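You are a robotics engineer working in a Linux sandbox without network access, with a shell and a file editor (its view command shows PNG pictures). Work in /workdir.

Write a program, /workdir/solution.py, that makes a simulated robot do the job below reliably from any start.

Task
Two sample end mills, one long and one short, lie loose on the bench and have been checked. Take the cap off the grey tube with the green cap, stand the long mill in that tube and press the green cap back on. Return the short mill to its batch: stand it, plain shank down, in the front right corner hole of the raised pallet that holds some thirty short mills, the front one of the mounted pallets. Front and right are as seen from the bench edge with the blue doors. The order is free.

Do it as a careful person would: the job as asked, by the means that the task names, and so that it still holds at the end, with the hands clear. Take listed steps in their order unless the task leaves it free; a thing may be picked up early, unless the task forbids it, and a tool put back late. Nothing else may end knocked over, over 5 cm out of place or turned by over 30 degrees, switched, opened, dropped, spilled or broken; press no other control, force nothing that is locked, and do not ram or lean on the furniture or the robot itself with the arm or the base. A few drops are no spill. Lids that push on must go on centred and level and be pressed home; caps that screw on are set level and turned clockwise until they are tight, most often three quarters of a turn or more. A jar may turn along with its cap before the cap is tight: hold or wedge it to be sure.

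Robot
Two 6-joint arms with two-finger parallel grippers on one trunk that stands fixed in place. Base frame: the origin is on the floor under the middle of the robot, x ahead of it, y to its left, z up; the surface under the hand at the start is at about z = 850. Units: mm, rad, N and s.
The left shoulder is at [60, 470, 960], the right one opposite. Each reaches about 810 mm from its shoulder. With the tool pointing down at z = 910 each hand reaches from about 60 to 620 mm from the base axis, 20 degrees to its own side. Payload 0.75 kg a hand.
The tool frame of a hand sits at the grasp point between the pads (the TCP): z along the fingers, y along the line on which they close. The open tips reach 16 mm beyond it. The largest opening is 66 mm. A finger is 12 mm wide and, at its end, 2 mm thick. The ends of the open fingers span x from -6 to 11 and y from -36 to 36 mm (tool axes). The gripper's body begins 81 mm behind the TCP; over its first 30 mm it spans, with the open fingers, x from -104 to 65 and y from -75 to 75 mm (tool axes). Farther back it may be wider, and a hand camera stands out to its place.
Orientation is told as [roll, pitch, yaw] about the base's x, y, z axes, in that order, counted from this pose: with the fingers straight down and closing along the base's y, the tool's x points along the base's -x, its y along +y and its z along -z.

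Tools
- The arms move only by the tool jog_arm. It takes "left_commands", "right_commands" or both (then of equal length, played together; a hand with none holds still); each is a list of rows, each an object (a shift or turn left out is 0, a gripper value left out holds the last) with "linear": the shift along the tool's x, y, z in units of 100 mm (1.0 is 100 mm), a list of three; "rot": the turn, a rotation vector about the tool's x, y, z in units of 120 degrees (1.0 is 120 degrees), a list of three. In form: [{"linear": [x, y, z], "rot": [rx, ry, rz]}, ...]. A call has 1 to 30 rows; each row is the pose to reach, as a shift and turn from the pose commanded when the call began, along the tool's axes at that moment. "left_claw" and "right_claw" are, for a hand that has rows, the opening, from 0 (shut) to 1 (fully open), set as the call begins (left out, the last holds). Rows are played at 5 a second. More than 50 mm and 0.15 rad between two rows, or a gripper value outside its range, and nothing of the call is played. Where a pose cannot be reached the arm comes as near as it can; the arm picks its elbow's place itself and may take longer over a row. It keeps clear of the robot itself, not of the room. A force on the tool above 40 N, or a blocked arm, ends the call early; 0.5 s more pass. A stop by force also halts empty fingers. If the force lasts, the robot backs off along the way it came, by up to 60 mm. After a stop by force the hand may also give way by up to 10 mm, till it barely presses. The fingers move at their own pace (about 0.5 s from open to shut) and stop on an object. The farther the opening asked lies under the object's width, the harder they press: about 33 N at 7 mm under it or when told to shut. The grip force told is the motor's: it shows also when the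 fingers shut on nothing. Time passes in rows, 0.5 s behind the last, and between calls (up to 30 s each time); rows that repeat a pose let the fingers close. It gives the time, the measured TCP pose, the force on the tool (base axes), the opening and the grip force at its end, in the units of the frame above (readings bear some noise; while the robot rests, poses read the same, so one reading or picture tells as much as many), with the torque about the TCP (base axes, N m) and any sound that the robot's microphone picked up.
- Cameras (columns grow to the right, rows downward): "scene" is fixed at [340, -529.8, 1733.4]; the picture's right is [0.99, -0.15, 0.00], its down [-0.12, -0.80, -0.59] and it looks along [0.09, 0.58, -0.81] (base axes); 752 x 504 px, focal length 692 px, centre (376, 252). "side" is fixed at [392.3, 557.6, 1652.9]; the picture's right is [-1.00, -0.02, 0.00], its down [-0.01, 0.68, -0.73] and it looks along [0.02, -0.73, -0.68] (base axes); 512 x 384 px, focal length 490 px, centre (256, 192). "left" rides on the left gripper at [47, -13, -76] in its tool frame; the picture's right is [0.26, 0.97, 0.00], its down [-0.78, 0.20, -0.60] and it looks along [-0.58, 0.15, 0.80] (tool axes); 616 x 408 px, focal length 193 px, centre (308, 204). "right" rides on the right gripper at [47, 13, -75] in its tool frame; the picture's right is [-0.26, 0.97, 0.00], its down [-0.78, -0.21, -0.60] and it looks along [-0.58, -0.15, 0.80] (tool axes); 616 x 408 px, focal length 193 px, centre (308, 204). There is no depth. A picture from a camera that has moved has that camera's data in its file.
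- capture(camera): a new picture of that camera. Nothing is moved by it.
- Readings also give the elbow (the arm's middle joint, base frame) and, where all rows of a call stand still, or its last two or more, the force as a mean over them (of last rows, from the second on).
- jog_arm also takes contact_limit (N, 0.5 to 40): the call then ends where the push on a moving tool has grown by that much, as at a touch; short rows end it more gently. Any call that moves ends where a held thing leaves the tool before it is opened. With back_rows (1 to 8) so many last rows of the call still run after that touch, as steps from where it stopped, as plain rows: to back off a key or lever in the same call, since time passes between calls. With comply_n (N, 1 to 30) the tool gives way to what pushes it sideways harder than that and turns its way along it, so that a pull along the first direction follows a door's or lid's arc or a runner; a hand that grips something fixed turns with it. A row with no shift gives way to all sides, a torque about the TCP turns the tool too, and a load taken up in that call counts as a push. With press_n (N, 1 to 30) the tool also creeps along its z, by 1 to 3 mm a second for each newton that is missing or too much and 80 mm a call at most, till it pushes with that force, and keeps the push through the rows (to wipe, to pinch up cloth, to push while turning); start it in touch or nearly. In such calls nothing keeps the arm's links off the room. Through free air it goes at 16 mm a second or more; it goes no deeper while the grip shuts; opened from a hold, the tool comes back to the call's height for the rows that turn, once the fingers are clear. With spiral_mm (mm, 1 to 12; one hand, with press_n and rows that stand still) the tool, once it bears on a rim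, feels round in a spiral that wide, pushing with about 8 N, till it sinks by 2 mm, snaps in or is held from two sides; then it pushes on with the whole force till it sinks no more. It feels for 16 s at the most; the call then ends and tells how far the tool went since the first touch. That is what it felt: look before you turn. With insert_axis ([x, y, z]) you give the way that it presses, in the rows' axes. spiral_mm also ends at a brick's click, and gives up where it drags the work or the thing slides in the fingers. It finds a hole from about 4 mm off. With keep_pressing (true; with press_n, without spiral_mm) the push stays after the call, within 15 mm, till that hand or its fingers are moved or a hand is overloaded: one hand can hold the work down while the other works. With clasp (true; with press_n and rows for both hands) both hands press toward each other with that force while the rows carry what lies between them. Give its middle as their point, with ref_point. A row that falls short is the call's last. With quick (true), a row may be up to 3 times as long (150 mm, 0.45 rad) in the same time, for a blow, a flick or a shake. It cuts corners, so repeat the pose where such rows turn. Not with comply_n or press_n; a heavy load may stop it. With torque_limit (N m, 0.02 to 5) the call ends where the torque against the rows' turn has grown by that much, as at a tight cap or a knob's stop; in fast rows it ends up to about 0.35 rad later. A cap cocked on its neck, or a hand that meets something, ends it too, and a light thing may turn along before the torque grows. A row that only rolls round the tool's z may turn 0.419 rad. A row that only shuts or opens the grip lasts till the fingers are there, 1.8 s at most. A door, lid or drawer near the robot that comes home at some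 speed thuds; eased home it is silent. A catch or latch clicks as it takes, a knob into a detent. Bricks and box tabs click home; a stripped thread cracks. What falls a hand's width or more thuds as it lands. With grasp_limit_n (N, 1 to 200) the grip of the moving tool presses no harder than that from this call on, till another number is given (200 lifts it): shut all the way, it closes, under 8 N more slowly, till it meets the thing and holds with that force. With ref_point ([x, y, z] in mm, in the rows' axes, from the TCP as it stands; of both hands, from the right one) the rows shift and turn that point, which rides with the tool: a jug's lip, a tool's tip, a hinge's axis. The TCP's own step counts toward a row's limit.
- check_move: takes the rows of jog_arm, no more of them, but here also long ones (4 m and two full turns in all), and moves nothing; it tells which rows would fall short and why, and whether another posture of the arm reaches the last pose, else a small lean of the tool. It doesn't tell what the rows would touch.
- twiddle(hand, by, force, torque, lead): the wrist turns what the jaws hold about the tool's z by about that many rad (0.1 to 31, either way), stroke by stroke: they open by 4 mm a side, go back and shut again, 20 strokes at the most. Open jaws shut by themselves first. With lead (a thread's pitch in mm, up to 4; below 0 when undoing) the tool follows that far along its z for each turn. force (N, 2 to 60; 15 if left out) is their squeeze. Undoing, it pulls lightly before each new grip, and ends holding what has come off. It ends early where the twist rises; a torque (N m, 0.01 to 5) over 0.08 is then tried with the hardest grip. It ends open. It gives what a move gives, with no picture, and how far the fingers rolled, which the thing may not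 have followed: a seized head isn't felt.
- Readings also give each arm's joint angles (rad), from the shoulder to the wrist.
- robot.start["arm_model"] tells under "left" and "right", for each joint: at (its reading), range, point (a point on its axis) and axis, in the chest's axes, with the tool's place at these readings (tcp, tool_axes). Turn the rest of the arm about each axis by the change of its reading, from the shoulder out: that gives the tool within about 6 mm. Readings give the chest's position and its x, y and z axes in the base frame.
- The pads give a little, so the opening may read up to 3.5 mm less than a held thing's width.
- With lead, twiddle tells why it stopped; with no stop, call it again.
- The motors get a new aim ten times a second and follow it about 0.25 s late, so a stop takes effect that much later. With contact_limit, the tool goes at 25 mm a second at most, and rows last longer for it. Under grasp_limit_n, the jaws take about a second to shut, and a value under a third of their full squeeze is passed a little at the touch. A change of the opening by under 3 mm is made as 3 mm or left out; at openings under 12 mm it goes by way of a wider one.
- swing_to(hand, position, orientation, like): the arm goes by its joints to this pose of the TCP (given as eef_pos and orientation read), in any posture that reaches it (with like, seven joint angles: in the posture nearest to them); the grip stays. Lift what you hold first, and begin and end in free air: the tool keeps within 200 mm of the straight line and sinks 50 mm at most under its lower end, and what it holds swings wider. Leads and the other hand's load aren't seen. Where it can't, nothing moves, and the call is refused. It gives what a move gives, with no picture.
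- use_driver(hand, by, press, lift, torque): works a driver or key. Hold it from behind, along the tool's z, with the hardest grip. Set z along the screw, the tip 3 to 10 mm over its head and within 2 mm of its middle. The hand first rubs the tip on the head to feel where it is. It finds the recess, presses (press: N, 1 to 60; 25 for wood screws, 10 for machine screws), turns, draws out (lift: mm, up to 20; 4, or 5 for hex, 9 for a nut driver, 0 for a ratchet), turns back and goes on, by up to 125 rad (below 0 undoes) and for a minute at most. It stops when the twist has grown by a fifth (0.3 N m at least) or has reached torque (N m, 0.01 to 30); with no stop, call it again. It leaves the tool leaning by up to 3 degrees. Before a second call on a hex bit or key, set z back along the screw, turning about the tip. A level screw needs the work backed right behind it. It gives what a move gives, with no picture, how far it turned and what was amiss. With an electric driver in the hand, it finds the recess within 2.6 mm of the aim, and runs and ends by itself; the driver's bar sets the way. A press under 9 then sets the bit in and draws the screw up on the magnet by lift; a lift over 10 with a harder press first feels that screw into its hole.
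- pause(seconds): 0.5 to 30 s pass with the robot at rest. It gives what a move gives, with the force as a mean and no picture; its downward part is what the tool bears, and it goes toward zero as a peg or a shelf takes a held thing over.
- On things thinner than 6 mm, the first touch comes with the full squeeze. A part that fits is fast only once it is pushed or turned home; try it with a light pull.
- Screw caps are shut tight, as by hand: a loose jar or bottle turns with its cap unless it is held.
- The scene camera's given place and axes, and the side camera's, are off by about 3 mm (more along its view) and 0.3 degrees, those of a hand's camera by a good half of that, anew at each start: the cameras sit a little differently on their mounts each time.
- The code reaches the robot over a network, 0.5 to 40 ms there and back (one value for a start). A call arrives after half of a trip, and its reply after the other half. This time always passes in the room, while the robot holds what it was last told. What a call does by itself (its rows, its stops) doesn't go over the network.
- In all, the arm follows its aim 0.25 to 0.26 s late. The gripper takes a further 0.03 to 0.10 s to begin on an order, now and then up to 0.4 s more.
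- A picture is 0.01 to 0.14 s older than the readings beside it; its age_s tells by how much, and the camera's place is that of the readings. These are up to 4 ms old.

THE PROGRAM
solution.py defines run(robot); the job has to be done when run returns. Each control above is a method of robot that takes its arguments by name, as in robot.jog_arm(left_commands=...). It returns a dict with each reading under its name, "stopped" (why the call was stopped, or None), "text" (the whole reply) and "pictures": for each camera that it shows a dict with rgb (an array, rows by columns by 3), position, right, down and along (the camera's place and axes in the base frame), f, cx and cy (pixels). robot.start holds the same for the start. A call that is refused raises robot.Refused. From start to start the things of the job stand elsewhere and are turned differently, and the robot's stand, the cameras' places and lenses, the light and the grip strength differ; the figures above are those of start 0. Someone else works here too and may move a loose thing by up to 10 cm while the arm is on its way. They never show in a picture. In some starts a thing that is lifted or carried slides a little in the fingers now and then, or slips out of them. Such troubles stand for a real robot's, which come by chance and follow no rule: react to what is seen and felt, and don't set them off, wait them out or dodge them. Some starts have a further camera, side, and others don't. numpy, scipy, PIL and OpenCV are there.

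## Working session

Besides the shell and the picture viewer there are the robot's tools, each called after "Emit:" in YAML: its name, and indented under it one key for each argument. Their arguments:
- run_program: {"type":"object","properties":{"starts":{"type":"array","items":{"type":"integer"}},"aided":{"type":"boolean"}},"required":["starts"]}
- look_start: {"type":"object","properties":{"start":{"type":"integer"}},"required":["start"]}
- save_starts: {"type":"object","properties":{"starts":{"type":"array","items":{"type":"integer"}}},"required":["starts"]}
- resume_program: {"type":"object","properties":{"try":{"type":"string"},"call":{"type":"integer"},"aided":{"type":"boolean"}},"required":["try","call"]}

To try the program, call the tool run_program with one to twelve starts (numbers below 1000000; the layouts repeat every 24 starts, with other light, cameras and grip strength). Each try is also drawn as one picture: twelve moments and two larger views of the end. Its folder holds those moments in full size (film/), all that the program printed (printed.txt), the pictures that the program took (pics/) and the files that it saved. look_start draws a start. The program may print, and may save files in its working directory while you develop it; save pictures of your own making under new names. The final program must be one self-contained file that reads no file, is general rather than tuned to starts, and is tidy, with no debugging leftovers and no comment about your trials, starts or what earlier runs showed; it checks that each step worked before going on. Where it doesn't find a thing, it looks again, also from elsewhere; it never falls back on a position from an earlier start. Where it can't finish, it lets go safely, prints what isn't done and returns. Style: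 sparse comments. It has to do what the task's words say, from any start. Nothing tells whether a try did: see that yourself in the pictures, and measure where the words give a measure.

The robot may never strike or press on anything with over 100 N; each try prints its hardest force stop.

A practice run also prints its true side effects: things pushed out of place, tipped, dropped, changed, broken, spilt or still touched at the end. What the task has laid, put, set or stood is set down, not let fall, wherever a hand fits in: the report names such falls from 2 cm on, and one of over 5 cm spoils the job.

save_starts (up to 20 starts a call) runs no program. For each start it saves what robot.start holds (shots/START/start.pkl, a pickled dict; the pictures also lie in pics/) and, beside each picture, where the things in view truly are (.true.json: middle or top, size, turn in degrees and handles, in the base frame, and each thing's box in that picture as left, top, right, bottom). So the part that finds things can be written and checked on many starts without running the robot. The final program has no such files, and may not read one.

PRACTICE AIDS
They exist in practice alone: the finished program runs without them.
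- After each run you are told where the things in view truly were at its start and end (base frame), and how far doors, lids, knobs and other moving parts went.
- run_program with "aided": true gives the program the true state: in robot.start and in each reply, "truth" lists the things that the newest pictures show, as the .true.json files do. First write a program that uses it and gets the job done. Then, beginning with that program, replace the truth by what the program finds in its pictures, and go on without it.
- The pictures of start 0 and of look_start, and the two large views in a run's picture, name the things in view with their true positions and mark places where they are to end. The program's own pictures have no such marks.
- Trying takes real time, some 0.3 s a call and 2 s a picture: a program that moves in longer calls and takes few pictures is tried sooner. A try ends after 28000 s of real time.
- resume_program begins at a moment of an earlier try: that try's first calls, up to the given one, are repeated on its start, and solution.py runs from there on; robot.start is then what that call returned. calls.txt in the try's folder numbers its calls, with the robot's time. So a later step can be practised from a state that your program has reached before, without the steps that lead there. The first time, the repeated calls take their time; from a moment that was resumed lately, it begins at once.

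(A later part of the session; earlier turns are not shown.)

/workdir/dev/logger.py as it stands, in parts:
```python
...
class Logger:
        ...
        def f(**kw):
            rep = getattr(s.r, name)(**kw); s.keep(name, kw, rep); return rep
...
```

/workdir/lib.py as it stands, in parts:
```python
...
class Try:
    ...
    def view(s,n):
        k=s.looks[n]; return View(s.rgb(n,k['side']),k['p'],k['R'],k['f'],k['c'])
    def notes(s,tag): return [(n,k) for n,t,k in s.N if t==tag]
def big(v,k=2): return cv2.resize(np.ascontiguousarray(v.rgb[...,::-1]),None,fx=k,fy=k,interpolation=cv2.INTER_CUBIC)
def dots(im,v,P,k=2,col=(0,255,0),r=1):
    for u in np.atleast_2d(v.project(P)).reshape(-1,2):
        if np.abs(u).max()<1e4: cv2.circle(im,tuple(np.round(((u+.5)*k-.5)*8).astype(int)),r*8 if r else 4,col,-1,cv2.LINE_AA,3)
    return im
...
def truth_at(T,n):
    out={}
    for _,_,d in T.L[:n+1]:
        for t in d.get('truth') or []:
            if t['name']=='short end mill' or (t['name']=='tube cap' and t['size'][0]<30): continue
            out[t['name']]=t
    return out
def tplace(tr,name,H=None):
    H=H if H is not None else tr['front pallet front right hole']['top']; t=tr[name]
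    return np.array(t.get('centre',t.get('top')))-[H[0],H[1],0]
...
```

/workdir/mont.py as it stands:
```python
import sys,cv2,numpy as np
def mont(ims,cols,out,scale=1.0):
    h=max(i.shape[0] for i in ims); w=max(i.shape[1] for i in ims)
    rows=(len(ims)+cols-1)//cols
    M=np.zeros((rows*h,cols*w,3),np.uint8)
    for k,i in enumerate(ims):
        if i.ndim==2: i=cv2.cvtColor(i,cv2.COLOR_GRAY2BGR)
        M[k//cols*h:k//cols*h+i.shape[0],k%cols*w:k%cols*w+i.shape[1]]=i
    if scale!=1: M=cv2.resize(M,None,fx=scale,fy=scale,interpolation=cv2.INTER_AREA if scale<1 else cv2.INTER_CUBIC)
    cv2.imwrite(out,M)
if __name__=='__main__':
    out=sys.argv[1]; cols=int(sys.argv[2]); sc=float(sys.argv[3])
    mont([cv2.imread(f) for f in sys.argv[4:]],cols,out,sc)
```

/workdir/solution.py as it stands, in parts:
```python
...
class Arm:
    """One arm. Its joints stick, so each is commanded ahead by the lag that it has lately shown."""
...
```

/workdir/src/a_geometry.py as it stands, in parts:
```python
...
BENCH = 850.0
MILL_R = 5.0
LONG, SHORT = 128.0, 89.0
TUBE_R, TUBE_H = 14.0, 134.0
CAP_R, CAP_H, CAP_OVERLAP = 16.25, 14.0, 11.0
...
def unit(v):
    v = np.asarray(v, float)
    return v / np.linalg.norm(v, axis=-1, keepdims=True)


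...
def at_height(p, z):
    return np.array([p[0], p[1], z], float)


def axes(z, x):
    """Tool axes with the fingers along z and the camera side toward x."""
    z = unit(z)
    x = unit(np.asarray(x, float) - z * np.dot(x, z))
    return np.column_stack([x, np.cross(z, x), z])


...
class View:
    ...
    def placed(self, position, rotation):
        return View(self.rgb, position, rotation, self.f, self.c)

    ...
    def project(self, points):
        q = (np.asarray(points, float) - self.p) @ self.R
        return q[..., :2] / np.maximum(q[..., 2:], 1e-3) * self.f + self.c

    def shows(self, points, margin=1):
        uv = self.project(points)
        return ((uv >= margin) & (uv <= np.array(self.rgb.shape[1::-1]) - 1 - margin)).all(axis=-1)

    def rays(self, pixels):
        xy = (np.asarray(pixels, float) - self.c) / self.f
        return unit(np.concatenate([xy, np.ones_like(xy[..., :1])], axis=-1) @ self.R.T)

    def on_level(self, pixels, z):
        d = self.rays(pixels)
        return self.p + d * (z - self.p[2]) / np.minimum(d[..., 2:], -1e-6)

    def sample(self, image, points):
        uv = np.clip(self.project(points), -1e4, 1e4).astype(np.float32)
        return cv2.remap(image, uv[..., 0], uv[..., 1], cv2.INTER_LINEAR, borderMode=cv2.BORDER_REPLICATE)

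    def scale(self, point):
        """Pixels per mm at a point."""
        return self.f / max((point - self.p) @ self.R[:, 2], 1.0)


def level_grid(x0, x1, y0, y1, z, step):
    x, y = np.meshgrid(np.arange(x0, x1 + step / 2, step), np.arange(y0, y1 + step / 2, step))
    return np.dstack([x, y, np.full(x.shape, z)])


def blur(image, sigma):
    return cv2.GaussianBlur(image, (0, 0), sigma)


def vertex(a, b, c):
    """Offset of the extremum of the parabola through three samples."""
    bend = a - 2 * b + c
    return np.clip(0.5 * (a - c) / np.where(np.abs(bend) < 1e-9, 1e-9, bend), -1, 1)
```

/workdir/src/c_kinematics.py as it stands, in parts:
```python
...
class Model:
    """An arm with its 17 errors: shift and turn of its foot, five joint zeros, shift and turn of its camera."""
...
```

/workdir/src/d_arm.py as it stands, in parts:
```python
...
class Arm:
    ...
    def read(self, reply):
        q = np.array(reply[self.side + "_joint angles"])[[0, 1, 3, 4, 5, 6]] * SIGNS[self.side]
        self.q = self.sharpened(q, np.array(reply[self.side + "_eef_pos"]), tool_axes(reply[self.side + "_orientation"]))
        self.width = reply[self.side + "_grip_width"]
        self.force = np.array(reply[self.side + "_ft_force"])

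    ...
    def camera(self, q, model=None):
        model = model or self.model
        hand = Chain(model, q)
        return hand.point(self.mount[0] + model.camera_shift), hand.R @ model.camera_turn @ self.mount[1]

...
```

View /workdir/v/a.png

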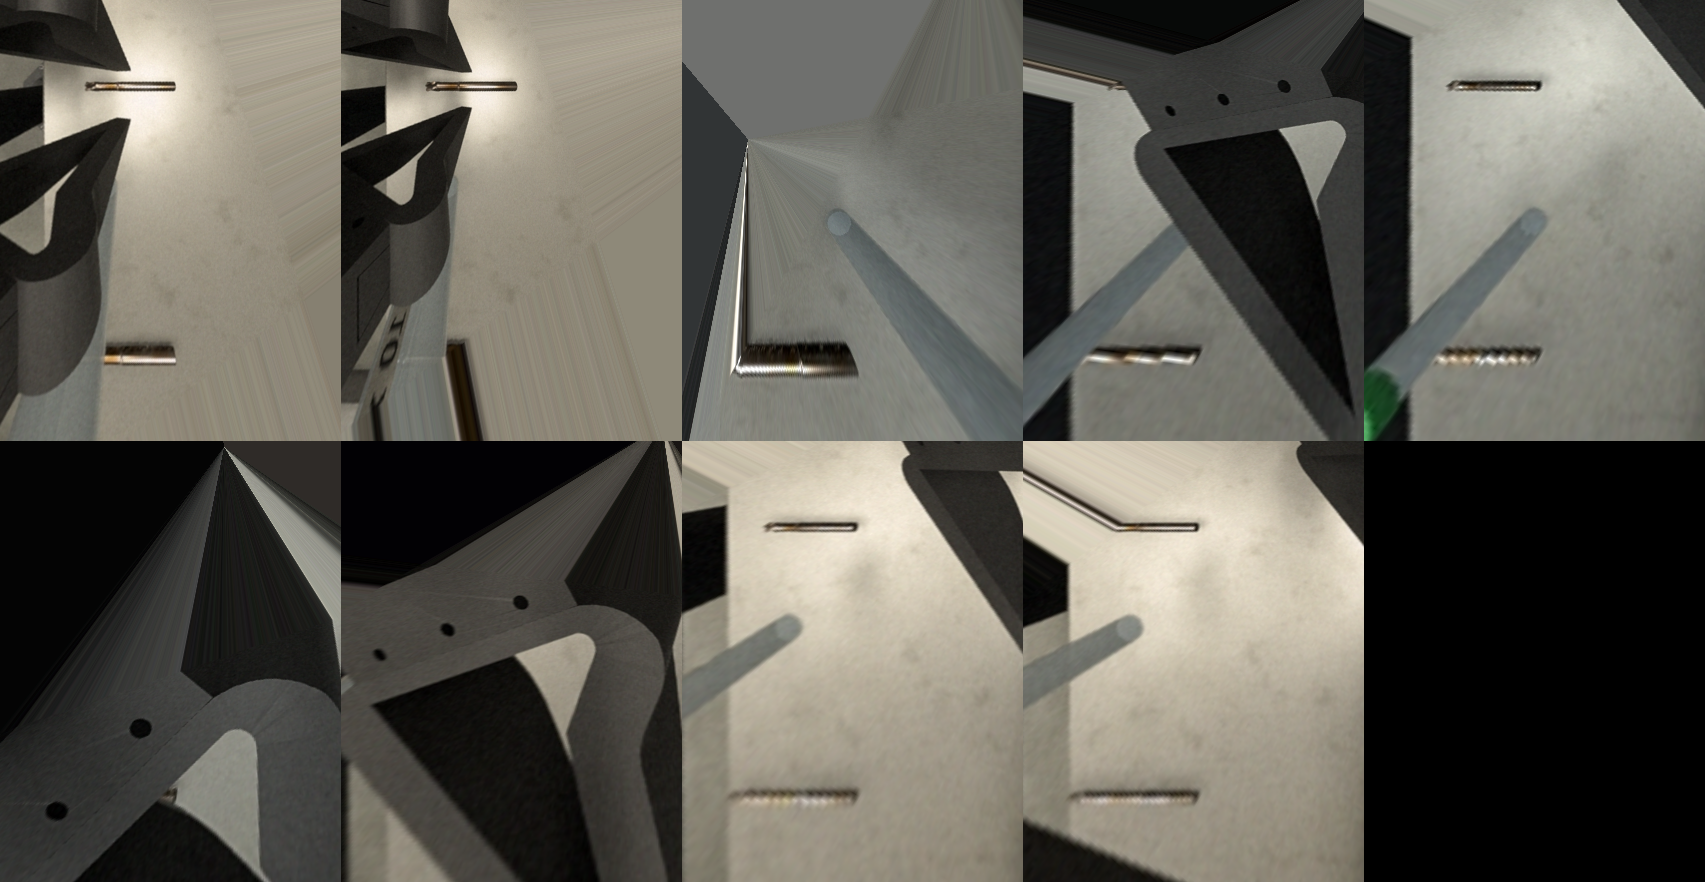

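```bash
cd /workdir && cat > t35.py <<'E'
from lib import *
ims=[]
for nm,ns in (('008',slice(0,4)),('009',slice(0,1)),('007_start3',None),('007_start7',None)):
    T=Try(nm); L=list(T.looks)
    if ns is None:
        ck=T.notes('ckpt')[-1][1]; vs=[]
        for n in L:
            k=T.looks[n]; a=Arm.__new__(Arm); a.model=Model(k['side'],ck[k['side']]['errors']); a.mount=ck[k['side']]['mount']; v=T.view(n).placed(*a.camera(k['q'])); vs.append(v)
    else: vs=[T.view(n) for n in L[ns]]
    for v in vs:
      for c in ([-270,-13,855.],[-290,257,855.]):
        c=np.array(c)
        if v.shows(c+[[-40,0,0],[40,0,0]]).all() and v.rays(v.project(c))[2]<-0.4:
          im=v.sample(v.rgb,level_grid(c[0]-80,c[0]+80,c[1]-16,c[1]+16,855,0.3))[...,::-1]
          if np.median(im)>80: ims.append(np.ascontiguousarray(im))
mont(ims[:24],3,'v/a.png',1)
E
python t35.py
```

```text
(no output)
```

View /workdir/v/a.png

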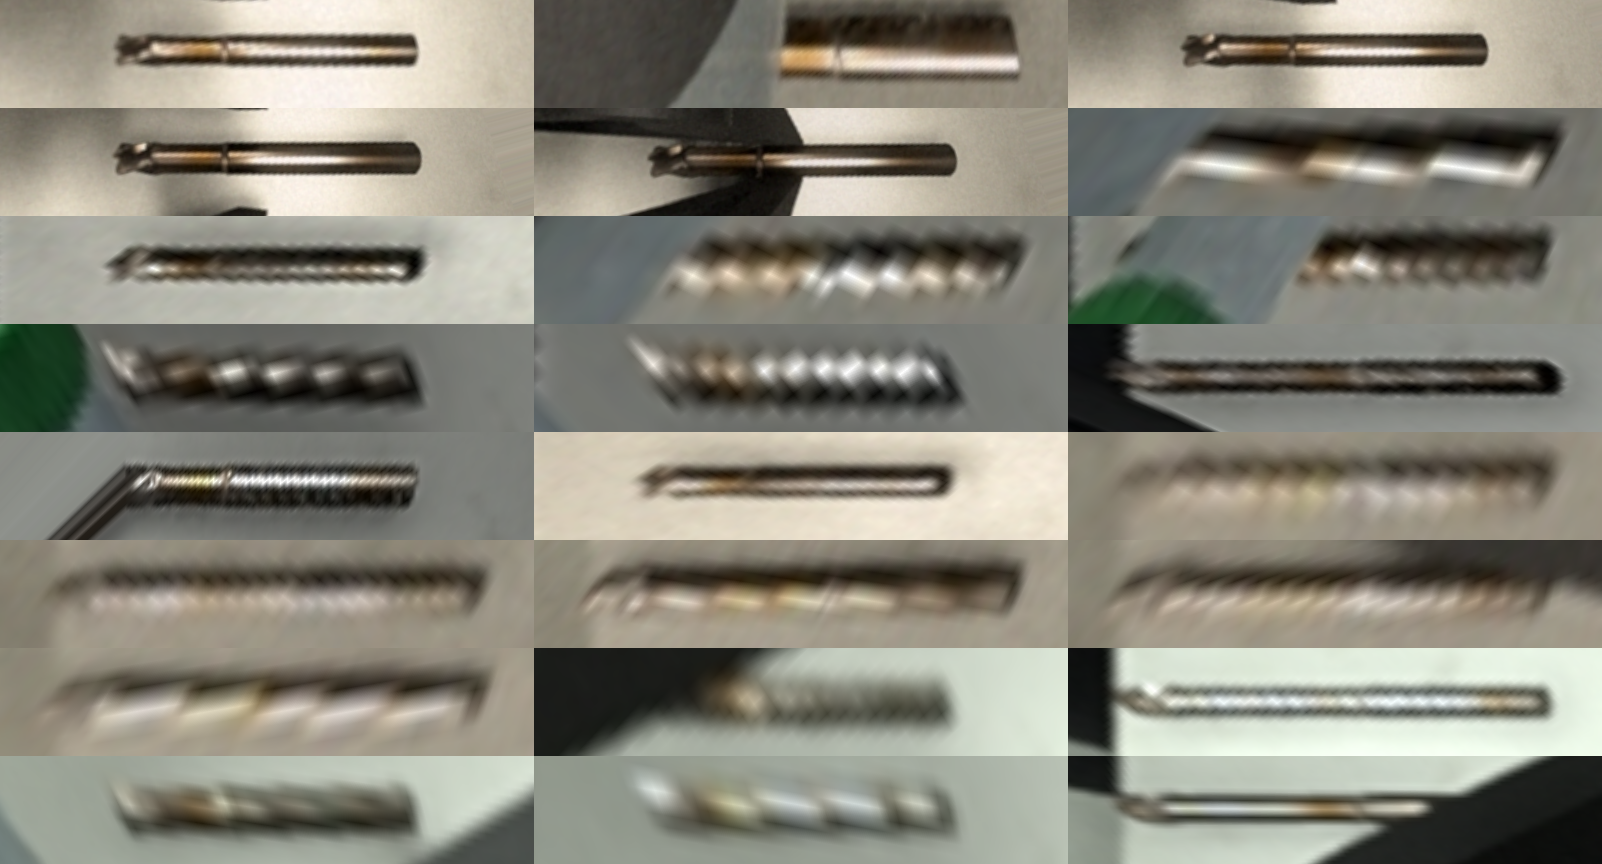

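```bash
cd /workdir
cat > src/f_sight.py <<'E'


# ---- Finding the things in a picture.

CLEAR_BENCH = (-356, -45, -300, 620)
ON_TUBE, ON_BENCH = BENCH + TUBE_H + CAP_H / 2 - CAP_OVERLAP, BENCH + CAP_H / 2


def disc(size):
    return cv2.getStructuringElement(cv2.MORPH_ELLIPSE, (size, size))


def circle(centre, axis, radius, count=72):
    frame, a = axes(axis, [0.3, 0.8, 0.01]), np.linspace(0, 2 * np.pi, count, endpoint=False)
    return centre + radius * np.column_stack([np.cos(a), np.sin(a)]) @ frame[:, :2].T


def profiles(image, pixels, normals, reach):
    """Samples of a picture across an outline, and how far outside it they lie."""
    steps = np.arange(-reach, reach + 0.01, 0.25)
    uv = (pixels[:, None] + steps[:, None] * normals[:, None]).astype(np.float32)
    return cv2.remap(image, uv[..., 0], uv[..., 1], cv2.INTER_CUBIC, borderMode=cv2.BORDER_REPLICATE), steps


def peaks(response, steps):
    """The place and height of each row's peak. The height is 0 where the peak is at an end."""
    best = response.argmax(axis=1)
    rows, i = np.arange(len(response)), np.clip(best, 1, len(steps) - 2)
    fine = vertex(response[rows, i - 1], response[rows, i], response[rows, i + 1])
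    return steps[i] + 0.25 * fine, np.maximum(response[rows, i], 0) * (best == i)


def outline(pixels, count=80):
    """Evenly spaced points on the hull of some pixels, with the outward normals."""
    hull = cv2.convexHull(pixels.astype(np.float32))[:, 0].astype(float)
    hull = np.vstack([hull, hull[:1]])
    run = np.r_[0, np.cumsum(np.linalg.norm(np.diff(hull, axis=0), axis=1))]
    spots = (np.arange(count) + 0.5) / count * run[-1]
    points = np.column_stack([np.interp(spots, run, hull[:, k]) for k in (0, 1)])
    normals = unit(np.diff(hull, axis=0)[np.searchsorted(run, spots) - 1])[:, ::-1] * [1, -1]
    return points, normals * np.sign(((points - hull.mean(axis=0)) * normals).sum(axis=1, keepdims=True))


def fit_outline(view, shape, guess, slack, locate, reaches):
    """Shifts a convex shape till its outline lies where `locate` finds edges. Gives the place and the share seen."""
    place = np.array(guess, float)
    for reach in reaches:
        points, normals = outline(view.project(place + shape))
        offsets, weights = locate(points, normals, reach)
        edges = (points * normals).sum(axis=1) + offsets

        def misfit(p):
            off = (view.project(p + shape) @ normals.T).max(axis=0) - edges
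            return np.r_[off * weights, 0.3 * (p - guess) / slack]
        fit = least_squares(misfit, place, loss="cauchy", f_scale=0.15 * reach)
        place = fit.x
    return place, np.mean((weights > 0.5) & (np.abs(fit.fun[:-3]) < 0.6))


def greenness(view):
    rgb = blur(view.rgb.astype(np.float32), 0.5)
    usual = np.median(rgb[::4, ::4].reshape(-1, 3), axis=0)
    r, g, b = np.moveaxis(rgb * (usual.mean() / usual), -1, 0)
    return (g - np.maximum(r, b)) / (g + 15), g - (r + b) / 2


def fit_cap(view, guess, axis=Z, slack=(10, 10, 10), reaches=(8, 4, 2)):
    """The middle of the green cap, and the share of its outline that is seen."""
    share, amount = greenness(view)

    def locate(points, normals, reach):
        values, steps = profiles(np.minimum(share, 0.35), points, normals, reach)
        rough, drop = peaks(-np.gradient(cv2.blur(values, (5, 1)), axis=1), steps)
        values, steps = profiles(amount, points + rough[:, None] * normals, normals, 2)
        inner, outer = values[:, :3].mean(axis=1), values[:, -3:].mean(axis=1)
        covered = np.clip((values - outer[:, None]) / np.maximum(inner - outer, 1)[:, None], 0, 1).mean(axis=1)
        return rough + (covered - 0.5) * 4.25, np.clip((inner - outer) / 16, 0, 1) * (drop > 0.012)
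    shape = np.vstack([circle(end * axis * CAP_H / 2, axis, CAP_R) for end in (1, -1)])
    return fit_outline(view, shape, guess, np.array(slack), locate, reaches)


def fit_rim(view, guess, axis, slack=(4, 4, 3)):
    """The middle of the open tube's bright rim, and the share of it that is seen."""
    grey = view.grey()
    ridges = blur(grey, 0.7) - blur(grey, 2.0)

    def locate(points, normals, reach):
        offsets, height = peaks(*profiles(ridges, points, normals, reach))
        return offsets, np.clip(height / 6, 0, 1)
    return fit_outline(view, circle(0, axis, RIM_R), guess, np.array(slack), locate, (8, 4, 2))


def spot_cap(view):
    """The middle of the green cap, whether it is on the tube or lies on the bench, or None."""
    count, _, boxes, middles = cv2.connectedComponentsWithStats((greenness(view)[0] > 0.25).astype(np.uint8))
    found = []
    for i, z in itertools.product(range(1, count), (ON_TUBE, ON_BENCH)):
        guess = view.on_level(middles[i], z)
        size = boxes[i, cv2.CC_STAT_AREA] / (view.scale(guess) * CAP_R) ** 2
        if 1 < size < 9 and on_bench(guess, -30) and view.scale(guess) > 0.3:
            place, seen = fit_cap(view, guess, slack=(10, 10, 0.05))
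            found.append((seen, place))
    seen, place = max(found, key=lambda f: f[0], default=(0, None))
    return place if seen > 0.6 else None


def on_bench(p, margin):
    x0, x1, y0, y1 = CLEAR_BENCH
    return x0 + margin < p[0] < x1 - margin and y0 + margin < p[1] < y1 - margin


def fluted(view, grey, end, inward):
    """How much the end of a lying mill differs from the plain stretch next to it."""
    u, v = np.meshgrid(np.arange(0, 26, 0.5), np.arange(-5.5, 5.6, 0.5))
    strip = view.sample(grey, end + u[..., None] * inward + v[..., None] * np.cross(Z, inward))
    strip = cv2.GaussianBlur(np.log(strip + 25), (0, 0), sigmaX=2.5, sigmaY=1)
    return np.abs(strip[:, 7:22] - strip[:, 28:].mean(axis=1, keepdims=True)).mean()


def spot_mills(view):
    """Mills that lie whole in a view, by length: middle, direction to the shank end, how sure that direction is."""
    grey, grid = view.grey(), level_grid(*(np.array(CLEAR_BENCH) + [-30, 30, -30, 30]), BENCH + MILL_R, 1.0)
    plain = cv2.morphologyEx(blur(view.sample(grey, grid), 0.7), cv2.MORPH_OPEN, disc(9))
    around = cv2.morphologyEx(plain, cv2.MORPH_CLOSE, disc(21))
    usable = view.shows(grid, 2) & (np.linalg.norm(grid - view.p, axis=-1) < 1.6 * (view.p[2] - BENCH))
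    count, labels, boxes, _ = cv2.connectedComponentsWithStats(((plain < 0.82 * around - 3) & usable).astype(np.uint8))
    light = around * cv2.erode(usable.astype(np.uint8), disc(5))
    found = {}
    for i in np.flatnonzero((boxes[:, cv2.CC_STAT_AREA] > 500) & (boxes[:, cv2.CC_STAT_AREA] < 2500)):
        points = grid[labels == i]
        middle = points.mean(axis=0)
        along = np.linalg.svd(points - middle, full_matrices=False)[2][0]
        (a, b), width = np.percentile((points - middle) @ along, [0.3, 99.7]), 3.46 * np.std((points - middle) @ np.cross(Z, along))
        middle, length = middle + along * (a + b) / 2, LONG if b - a > (LONG + SHORT) / 2 else SHORT
        if not (-8 < b - a - length < 12 and 7 < width < 18 and on_bench(middle, 0)):
            continue
        ring = [middle + along * u * (length / 2 + 6) + np.cross(Z, along) * v * 13 for u in (-1, -0.5, 0, 0.5, 1) for v in (-1, 0, 1)]
        levels = [light[tuple(np.round(p - grid[0, 0])[1::-1].astype(int))] for p in ring if on_bench(p, 4)]
        if min(levels, default=0) > 0.45 * max(levels + [70]):
            ends = [fluted(view, grey, middle - s * along * length / 2, s * along) for s in (1, -1)]
            sure = np.log(ends[0] / ends[1])
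            found[length] = middle, along * np.sign(sure), abs(sure)
    return found
E
sed -i 's/^TUBE_R, TUBE_H = 14.0, 134.0/TUBE_R, RIM_R, TUBE_H = 14.0, 13.3, 134.0/' src/a_geometry.py
cat > t36.py <<'E'
from lib import *
np.set_printoptions(precision=2,suppress=True,linewidth=200)
for nm in ('008','009','007_start3','007_start7'):
    T=Try(nm); L=list(T.looks); tr=truth_at(T,9999)
    print(nm,[tplace(tr,k) for k in ('tube cap',) if k in tr and 'front pallet front right hole' in tr])
    for n in L:
        v=T.view(n); k=T.looks[n]
        if nm[:3]=='007':
            ck=T.notes('ckpt')[-1][1]; a=Arm.__new__(Arm); a.model=Model(k['side'],ck[k['side']]['errors']); a.mount=ck[k['side']]['mount']; v=v.placed(*a.camera(k['q']))
        t=time.time(); c=spot_cap(v); t1=time.time(); m=spot_mills(v)
        if c is not None or m: print(n,k['side'][0],c,{l:(x[0][:2],x[1][:2],round(x[2],2)) for l,x in m.items()},'%.2f %.2f'%(t1-t,time.time()-t1))
E
python t36.py
```

```text
008 [array([-297.,   90.,  980.])]
6 r None {89.0: (array([-270.  ,  -14.07]), array([1., 0.]), np.float32(0.57))} 0.01 0.11
13 r None {89.0: (array([-269.6 ,  -14.06]), array([1., 0.]), np.float32(0.44))} 0.00 0.07
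29 r None {89.0: (array([-269.5 ,  -14.07]), array([1., 0.]), np.float32(0.73))} 0.01 0.08
009 [array([-227.,  120.,  990.])]
18 l [-228.88  121.7   980.  ] {} 0.03 0.09
25 l [-228.53  121.8   980.44] {} 0.03 0.07
28 l [-227.93  121.51  980.28] {} 0.02 0.07
007_start3 [array([-235.,  127.,  980.])]
15 r [-235.63  126.26  980.01] {} 0.02 0.07
19 r [-236.17  126.68  980.01] {89.0: (array([-270.  ,  -14.99]), array([ 1., -0.]), np.float32(1.22))} 0.02 0.08
54 r [-236.85  125.67  980.02] {} 0.02 0.07
87 l [-236.21  125.97  980.02] {} 0.02 0.08
120 l [-236.16  125.98  980.01] {} 0.02 0.08
145 r [-233.65  130.08  974.27] {} 0.02 0.07
153 l [-233.22  124.23  976.  ] {} 0.02 0.08
007_start7 [array([-297.,   90.,  980.])]
15 r [-300.35   90.48  980.02] {} 0.02 0.08
19 r [-300.01   90.54  980.01] {89.0: (array([-270.51,  -14.96]), array([ 1.  , -0.01]), np.float32(1.4))} 0.02 0.08
23 r [-298.55   89.78  980.02] {} 0.02 0.08
81 r [-299.35   90.11  980.01] {} 0.02 0.08
97 r [-299.81   90.38  980.02] {} 0.02 0.08
105 r [-298.82   90.49  980.  ] {} 0.02 0.07
126 l None {128.0: (array([-291.  ,  257.26]), array([ 1., -0.]), np.float32(1.07))} 0.01 0.08
156 l [-299.2    88.01  980.01] {} 0.02 0.08
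178 l [-299.22   88.46  980.01] {} 0.05 0.07
190 r [-296.01   91.76  975.91] {} 0.02 0.08
198 l [-296.14   85.18  974.92] {} 0.02 0.08
```

```bash
cd /workdir && python - <<'E'
p='src/f_sight.py'; s=open(p).read()
a=s.index('        def misfit(p):'); b=s.index('def greenness')
s=s[:a]+'''        def off(p):
            return (view.project(p + shape) @ normals.T).max(axis=0) - edges

        def misfit(p):
            robust = off(p) / np.sqrt(1 + (off(p) / (0.2 * reach)) ** 2)
            return np.r_[robust * weights, 0.3 * (p - guess) / slack]
        place = least_squares(misfit, place, method="lm").x
    return place, np.mean((weights > 0.5) & (np.abs(off(place)) < 0.6))


'''+s[b:]
open(p,'w').write(s)
E
cat > t37.py <<'E'
from lib import *
np.set_printoptions(precision=2,suppress=True,linewidth=200)
ims=[]
for nm,ns in (('009',(6,9,12,29,63,71,99,18,28,62,70,98)),('011',(8,9,13,14,39,40))):
  T=Try(nm)
  for n in ns:
    v=T.view(n); k=T.looks[n]; tr=truth_at(T,n); g=tplace(tr,'tube cap',[631,-107]); t=tplace(tr,'long tool tube',[631,-107])
    c,seen=fit_cap(v,g); im=np.clip(big(v,5)*1.4,0,255).astype(np.uint8)
    dots(im,v,outline_pts:=np.vstack([circle(c+e*Z*CAP_H/2,Z,CAP_R) for e in (1,-1)]),5,(0,0,255),1)
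    s=f'{nm} {n} {k["side"][0]} true {g} fit {c} {seen:.2f} inhand {(c-k["hand"][0])@k["hand"][1]}'
    if k['side']=='left' and n in (62,70,8):
        r,sr=fit_rim(v,at_height(g,t[2]+67),Z); dots(im,v,circle(r,Z,RIM_R,36),5,(255,0,0),1); s+=f' rim {r} {sr:.2f}'
    print(s); ims.append(around(im,v,c-Z*5,5,420,400))
mont(ims,5,'v/a.png',0.8)
E
python t37.py
```

```text
009 6 r true [-281.  677.  940.] fit [-288.64  677.82  927.54] 0.31 inhand [-156.06  355.28  460.73]
009 9 r true [-281.  677.  940.] fit [-283.75  677.09  926.55] 0.31 inhand [-124.88  358.63  404.49]
009 12 r true [-281.  677.  940.] fit [-283.46  677.02  926.16] 0.31 inhand [-125.22  356.07  405.95]
009 29 r true [-229.  123.  980.] fit [-232.54  124.32  978.63] 0.38 inhand [-30.22  -2.09  -8.08]
009 63 r true [-232.  123. 1017.] fit [-234.88  125.65 1017.72] 0.45 inhand [-62.11  -2.07 -20.4 ]
009 71 r true [-232.  122.  998.] fit [-235.15  123.84  996.65] 0.36 inhand [-42.71  -1.48 -15.12]
009 99 r true [-227.  120.  990.] fit [-230.04  121.94  987.6 ] 0.33 inhand [-38.39  -2.5  -11.46]
009 18 l true [-231.  124.  981.] fit [-227.29  120.53  979.22] 0.66 inhand [10.04  1.58 65.02]
009 28 l true [-229.  123.  980.] fit [-227.93  121.5   980.28] 0.82 inhand [-2.    1.55 17.07]
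009 62 l true [-232.  123. 1017.] fit [-234.2   123.77 1017.79] 0.79 inhand [-0.37  0.68 14.14] rim [-225.89  118.01  985.6 ] 0.75
009 70 l true [-232.  122.  998.] fit [-235.82  124.65  999.39] 0.69 inhand [ 0.87 -0.2  11.57] rim [-236.43  125.67  989.87] 0.46
009 98 l true [-227.  120.  990.] fit [-228.88  122.6   991.01] 0.44 inhand [-0.94  0.4  12.24]
011 8 l true [-232.  123.  996.] fit [-233.41  123.8   996.53] 0.80 inhand [-0.17  0.5  13.61] rim [-237.96  129.04  989.7 ] 0.47
011 9 r true [-232.  123.  996.] fit [-234.91  124.08  993.82] 0.38 inhand [-41.    -1.3  -13.88]
011 13 l true [-232.  124.  986.] fit [-232.69  124.19  985.73] 0.82 inhand [-0.78  0.9  14.85]
011 14 r true [-232.  124.  986.] fit [-234.59  125.96  983.87] 0.41 inhand [-32.47  -1.58  -9.13]
011 39 l true [-233.  125.  980.] fit [-232.16  123.96  980.41] 0.79 inhand [-4.55  1.41 15.13]
011 40 r true [-233.  125.  980.] fit [-235.83  126.59  978.58] 0.40 inhand [-30.31  -1.38  -8.1 ]
```

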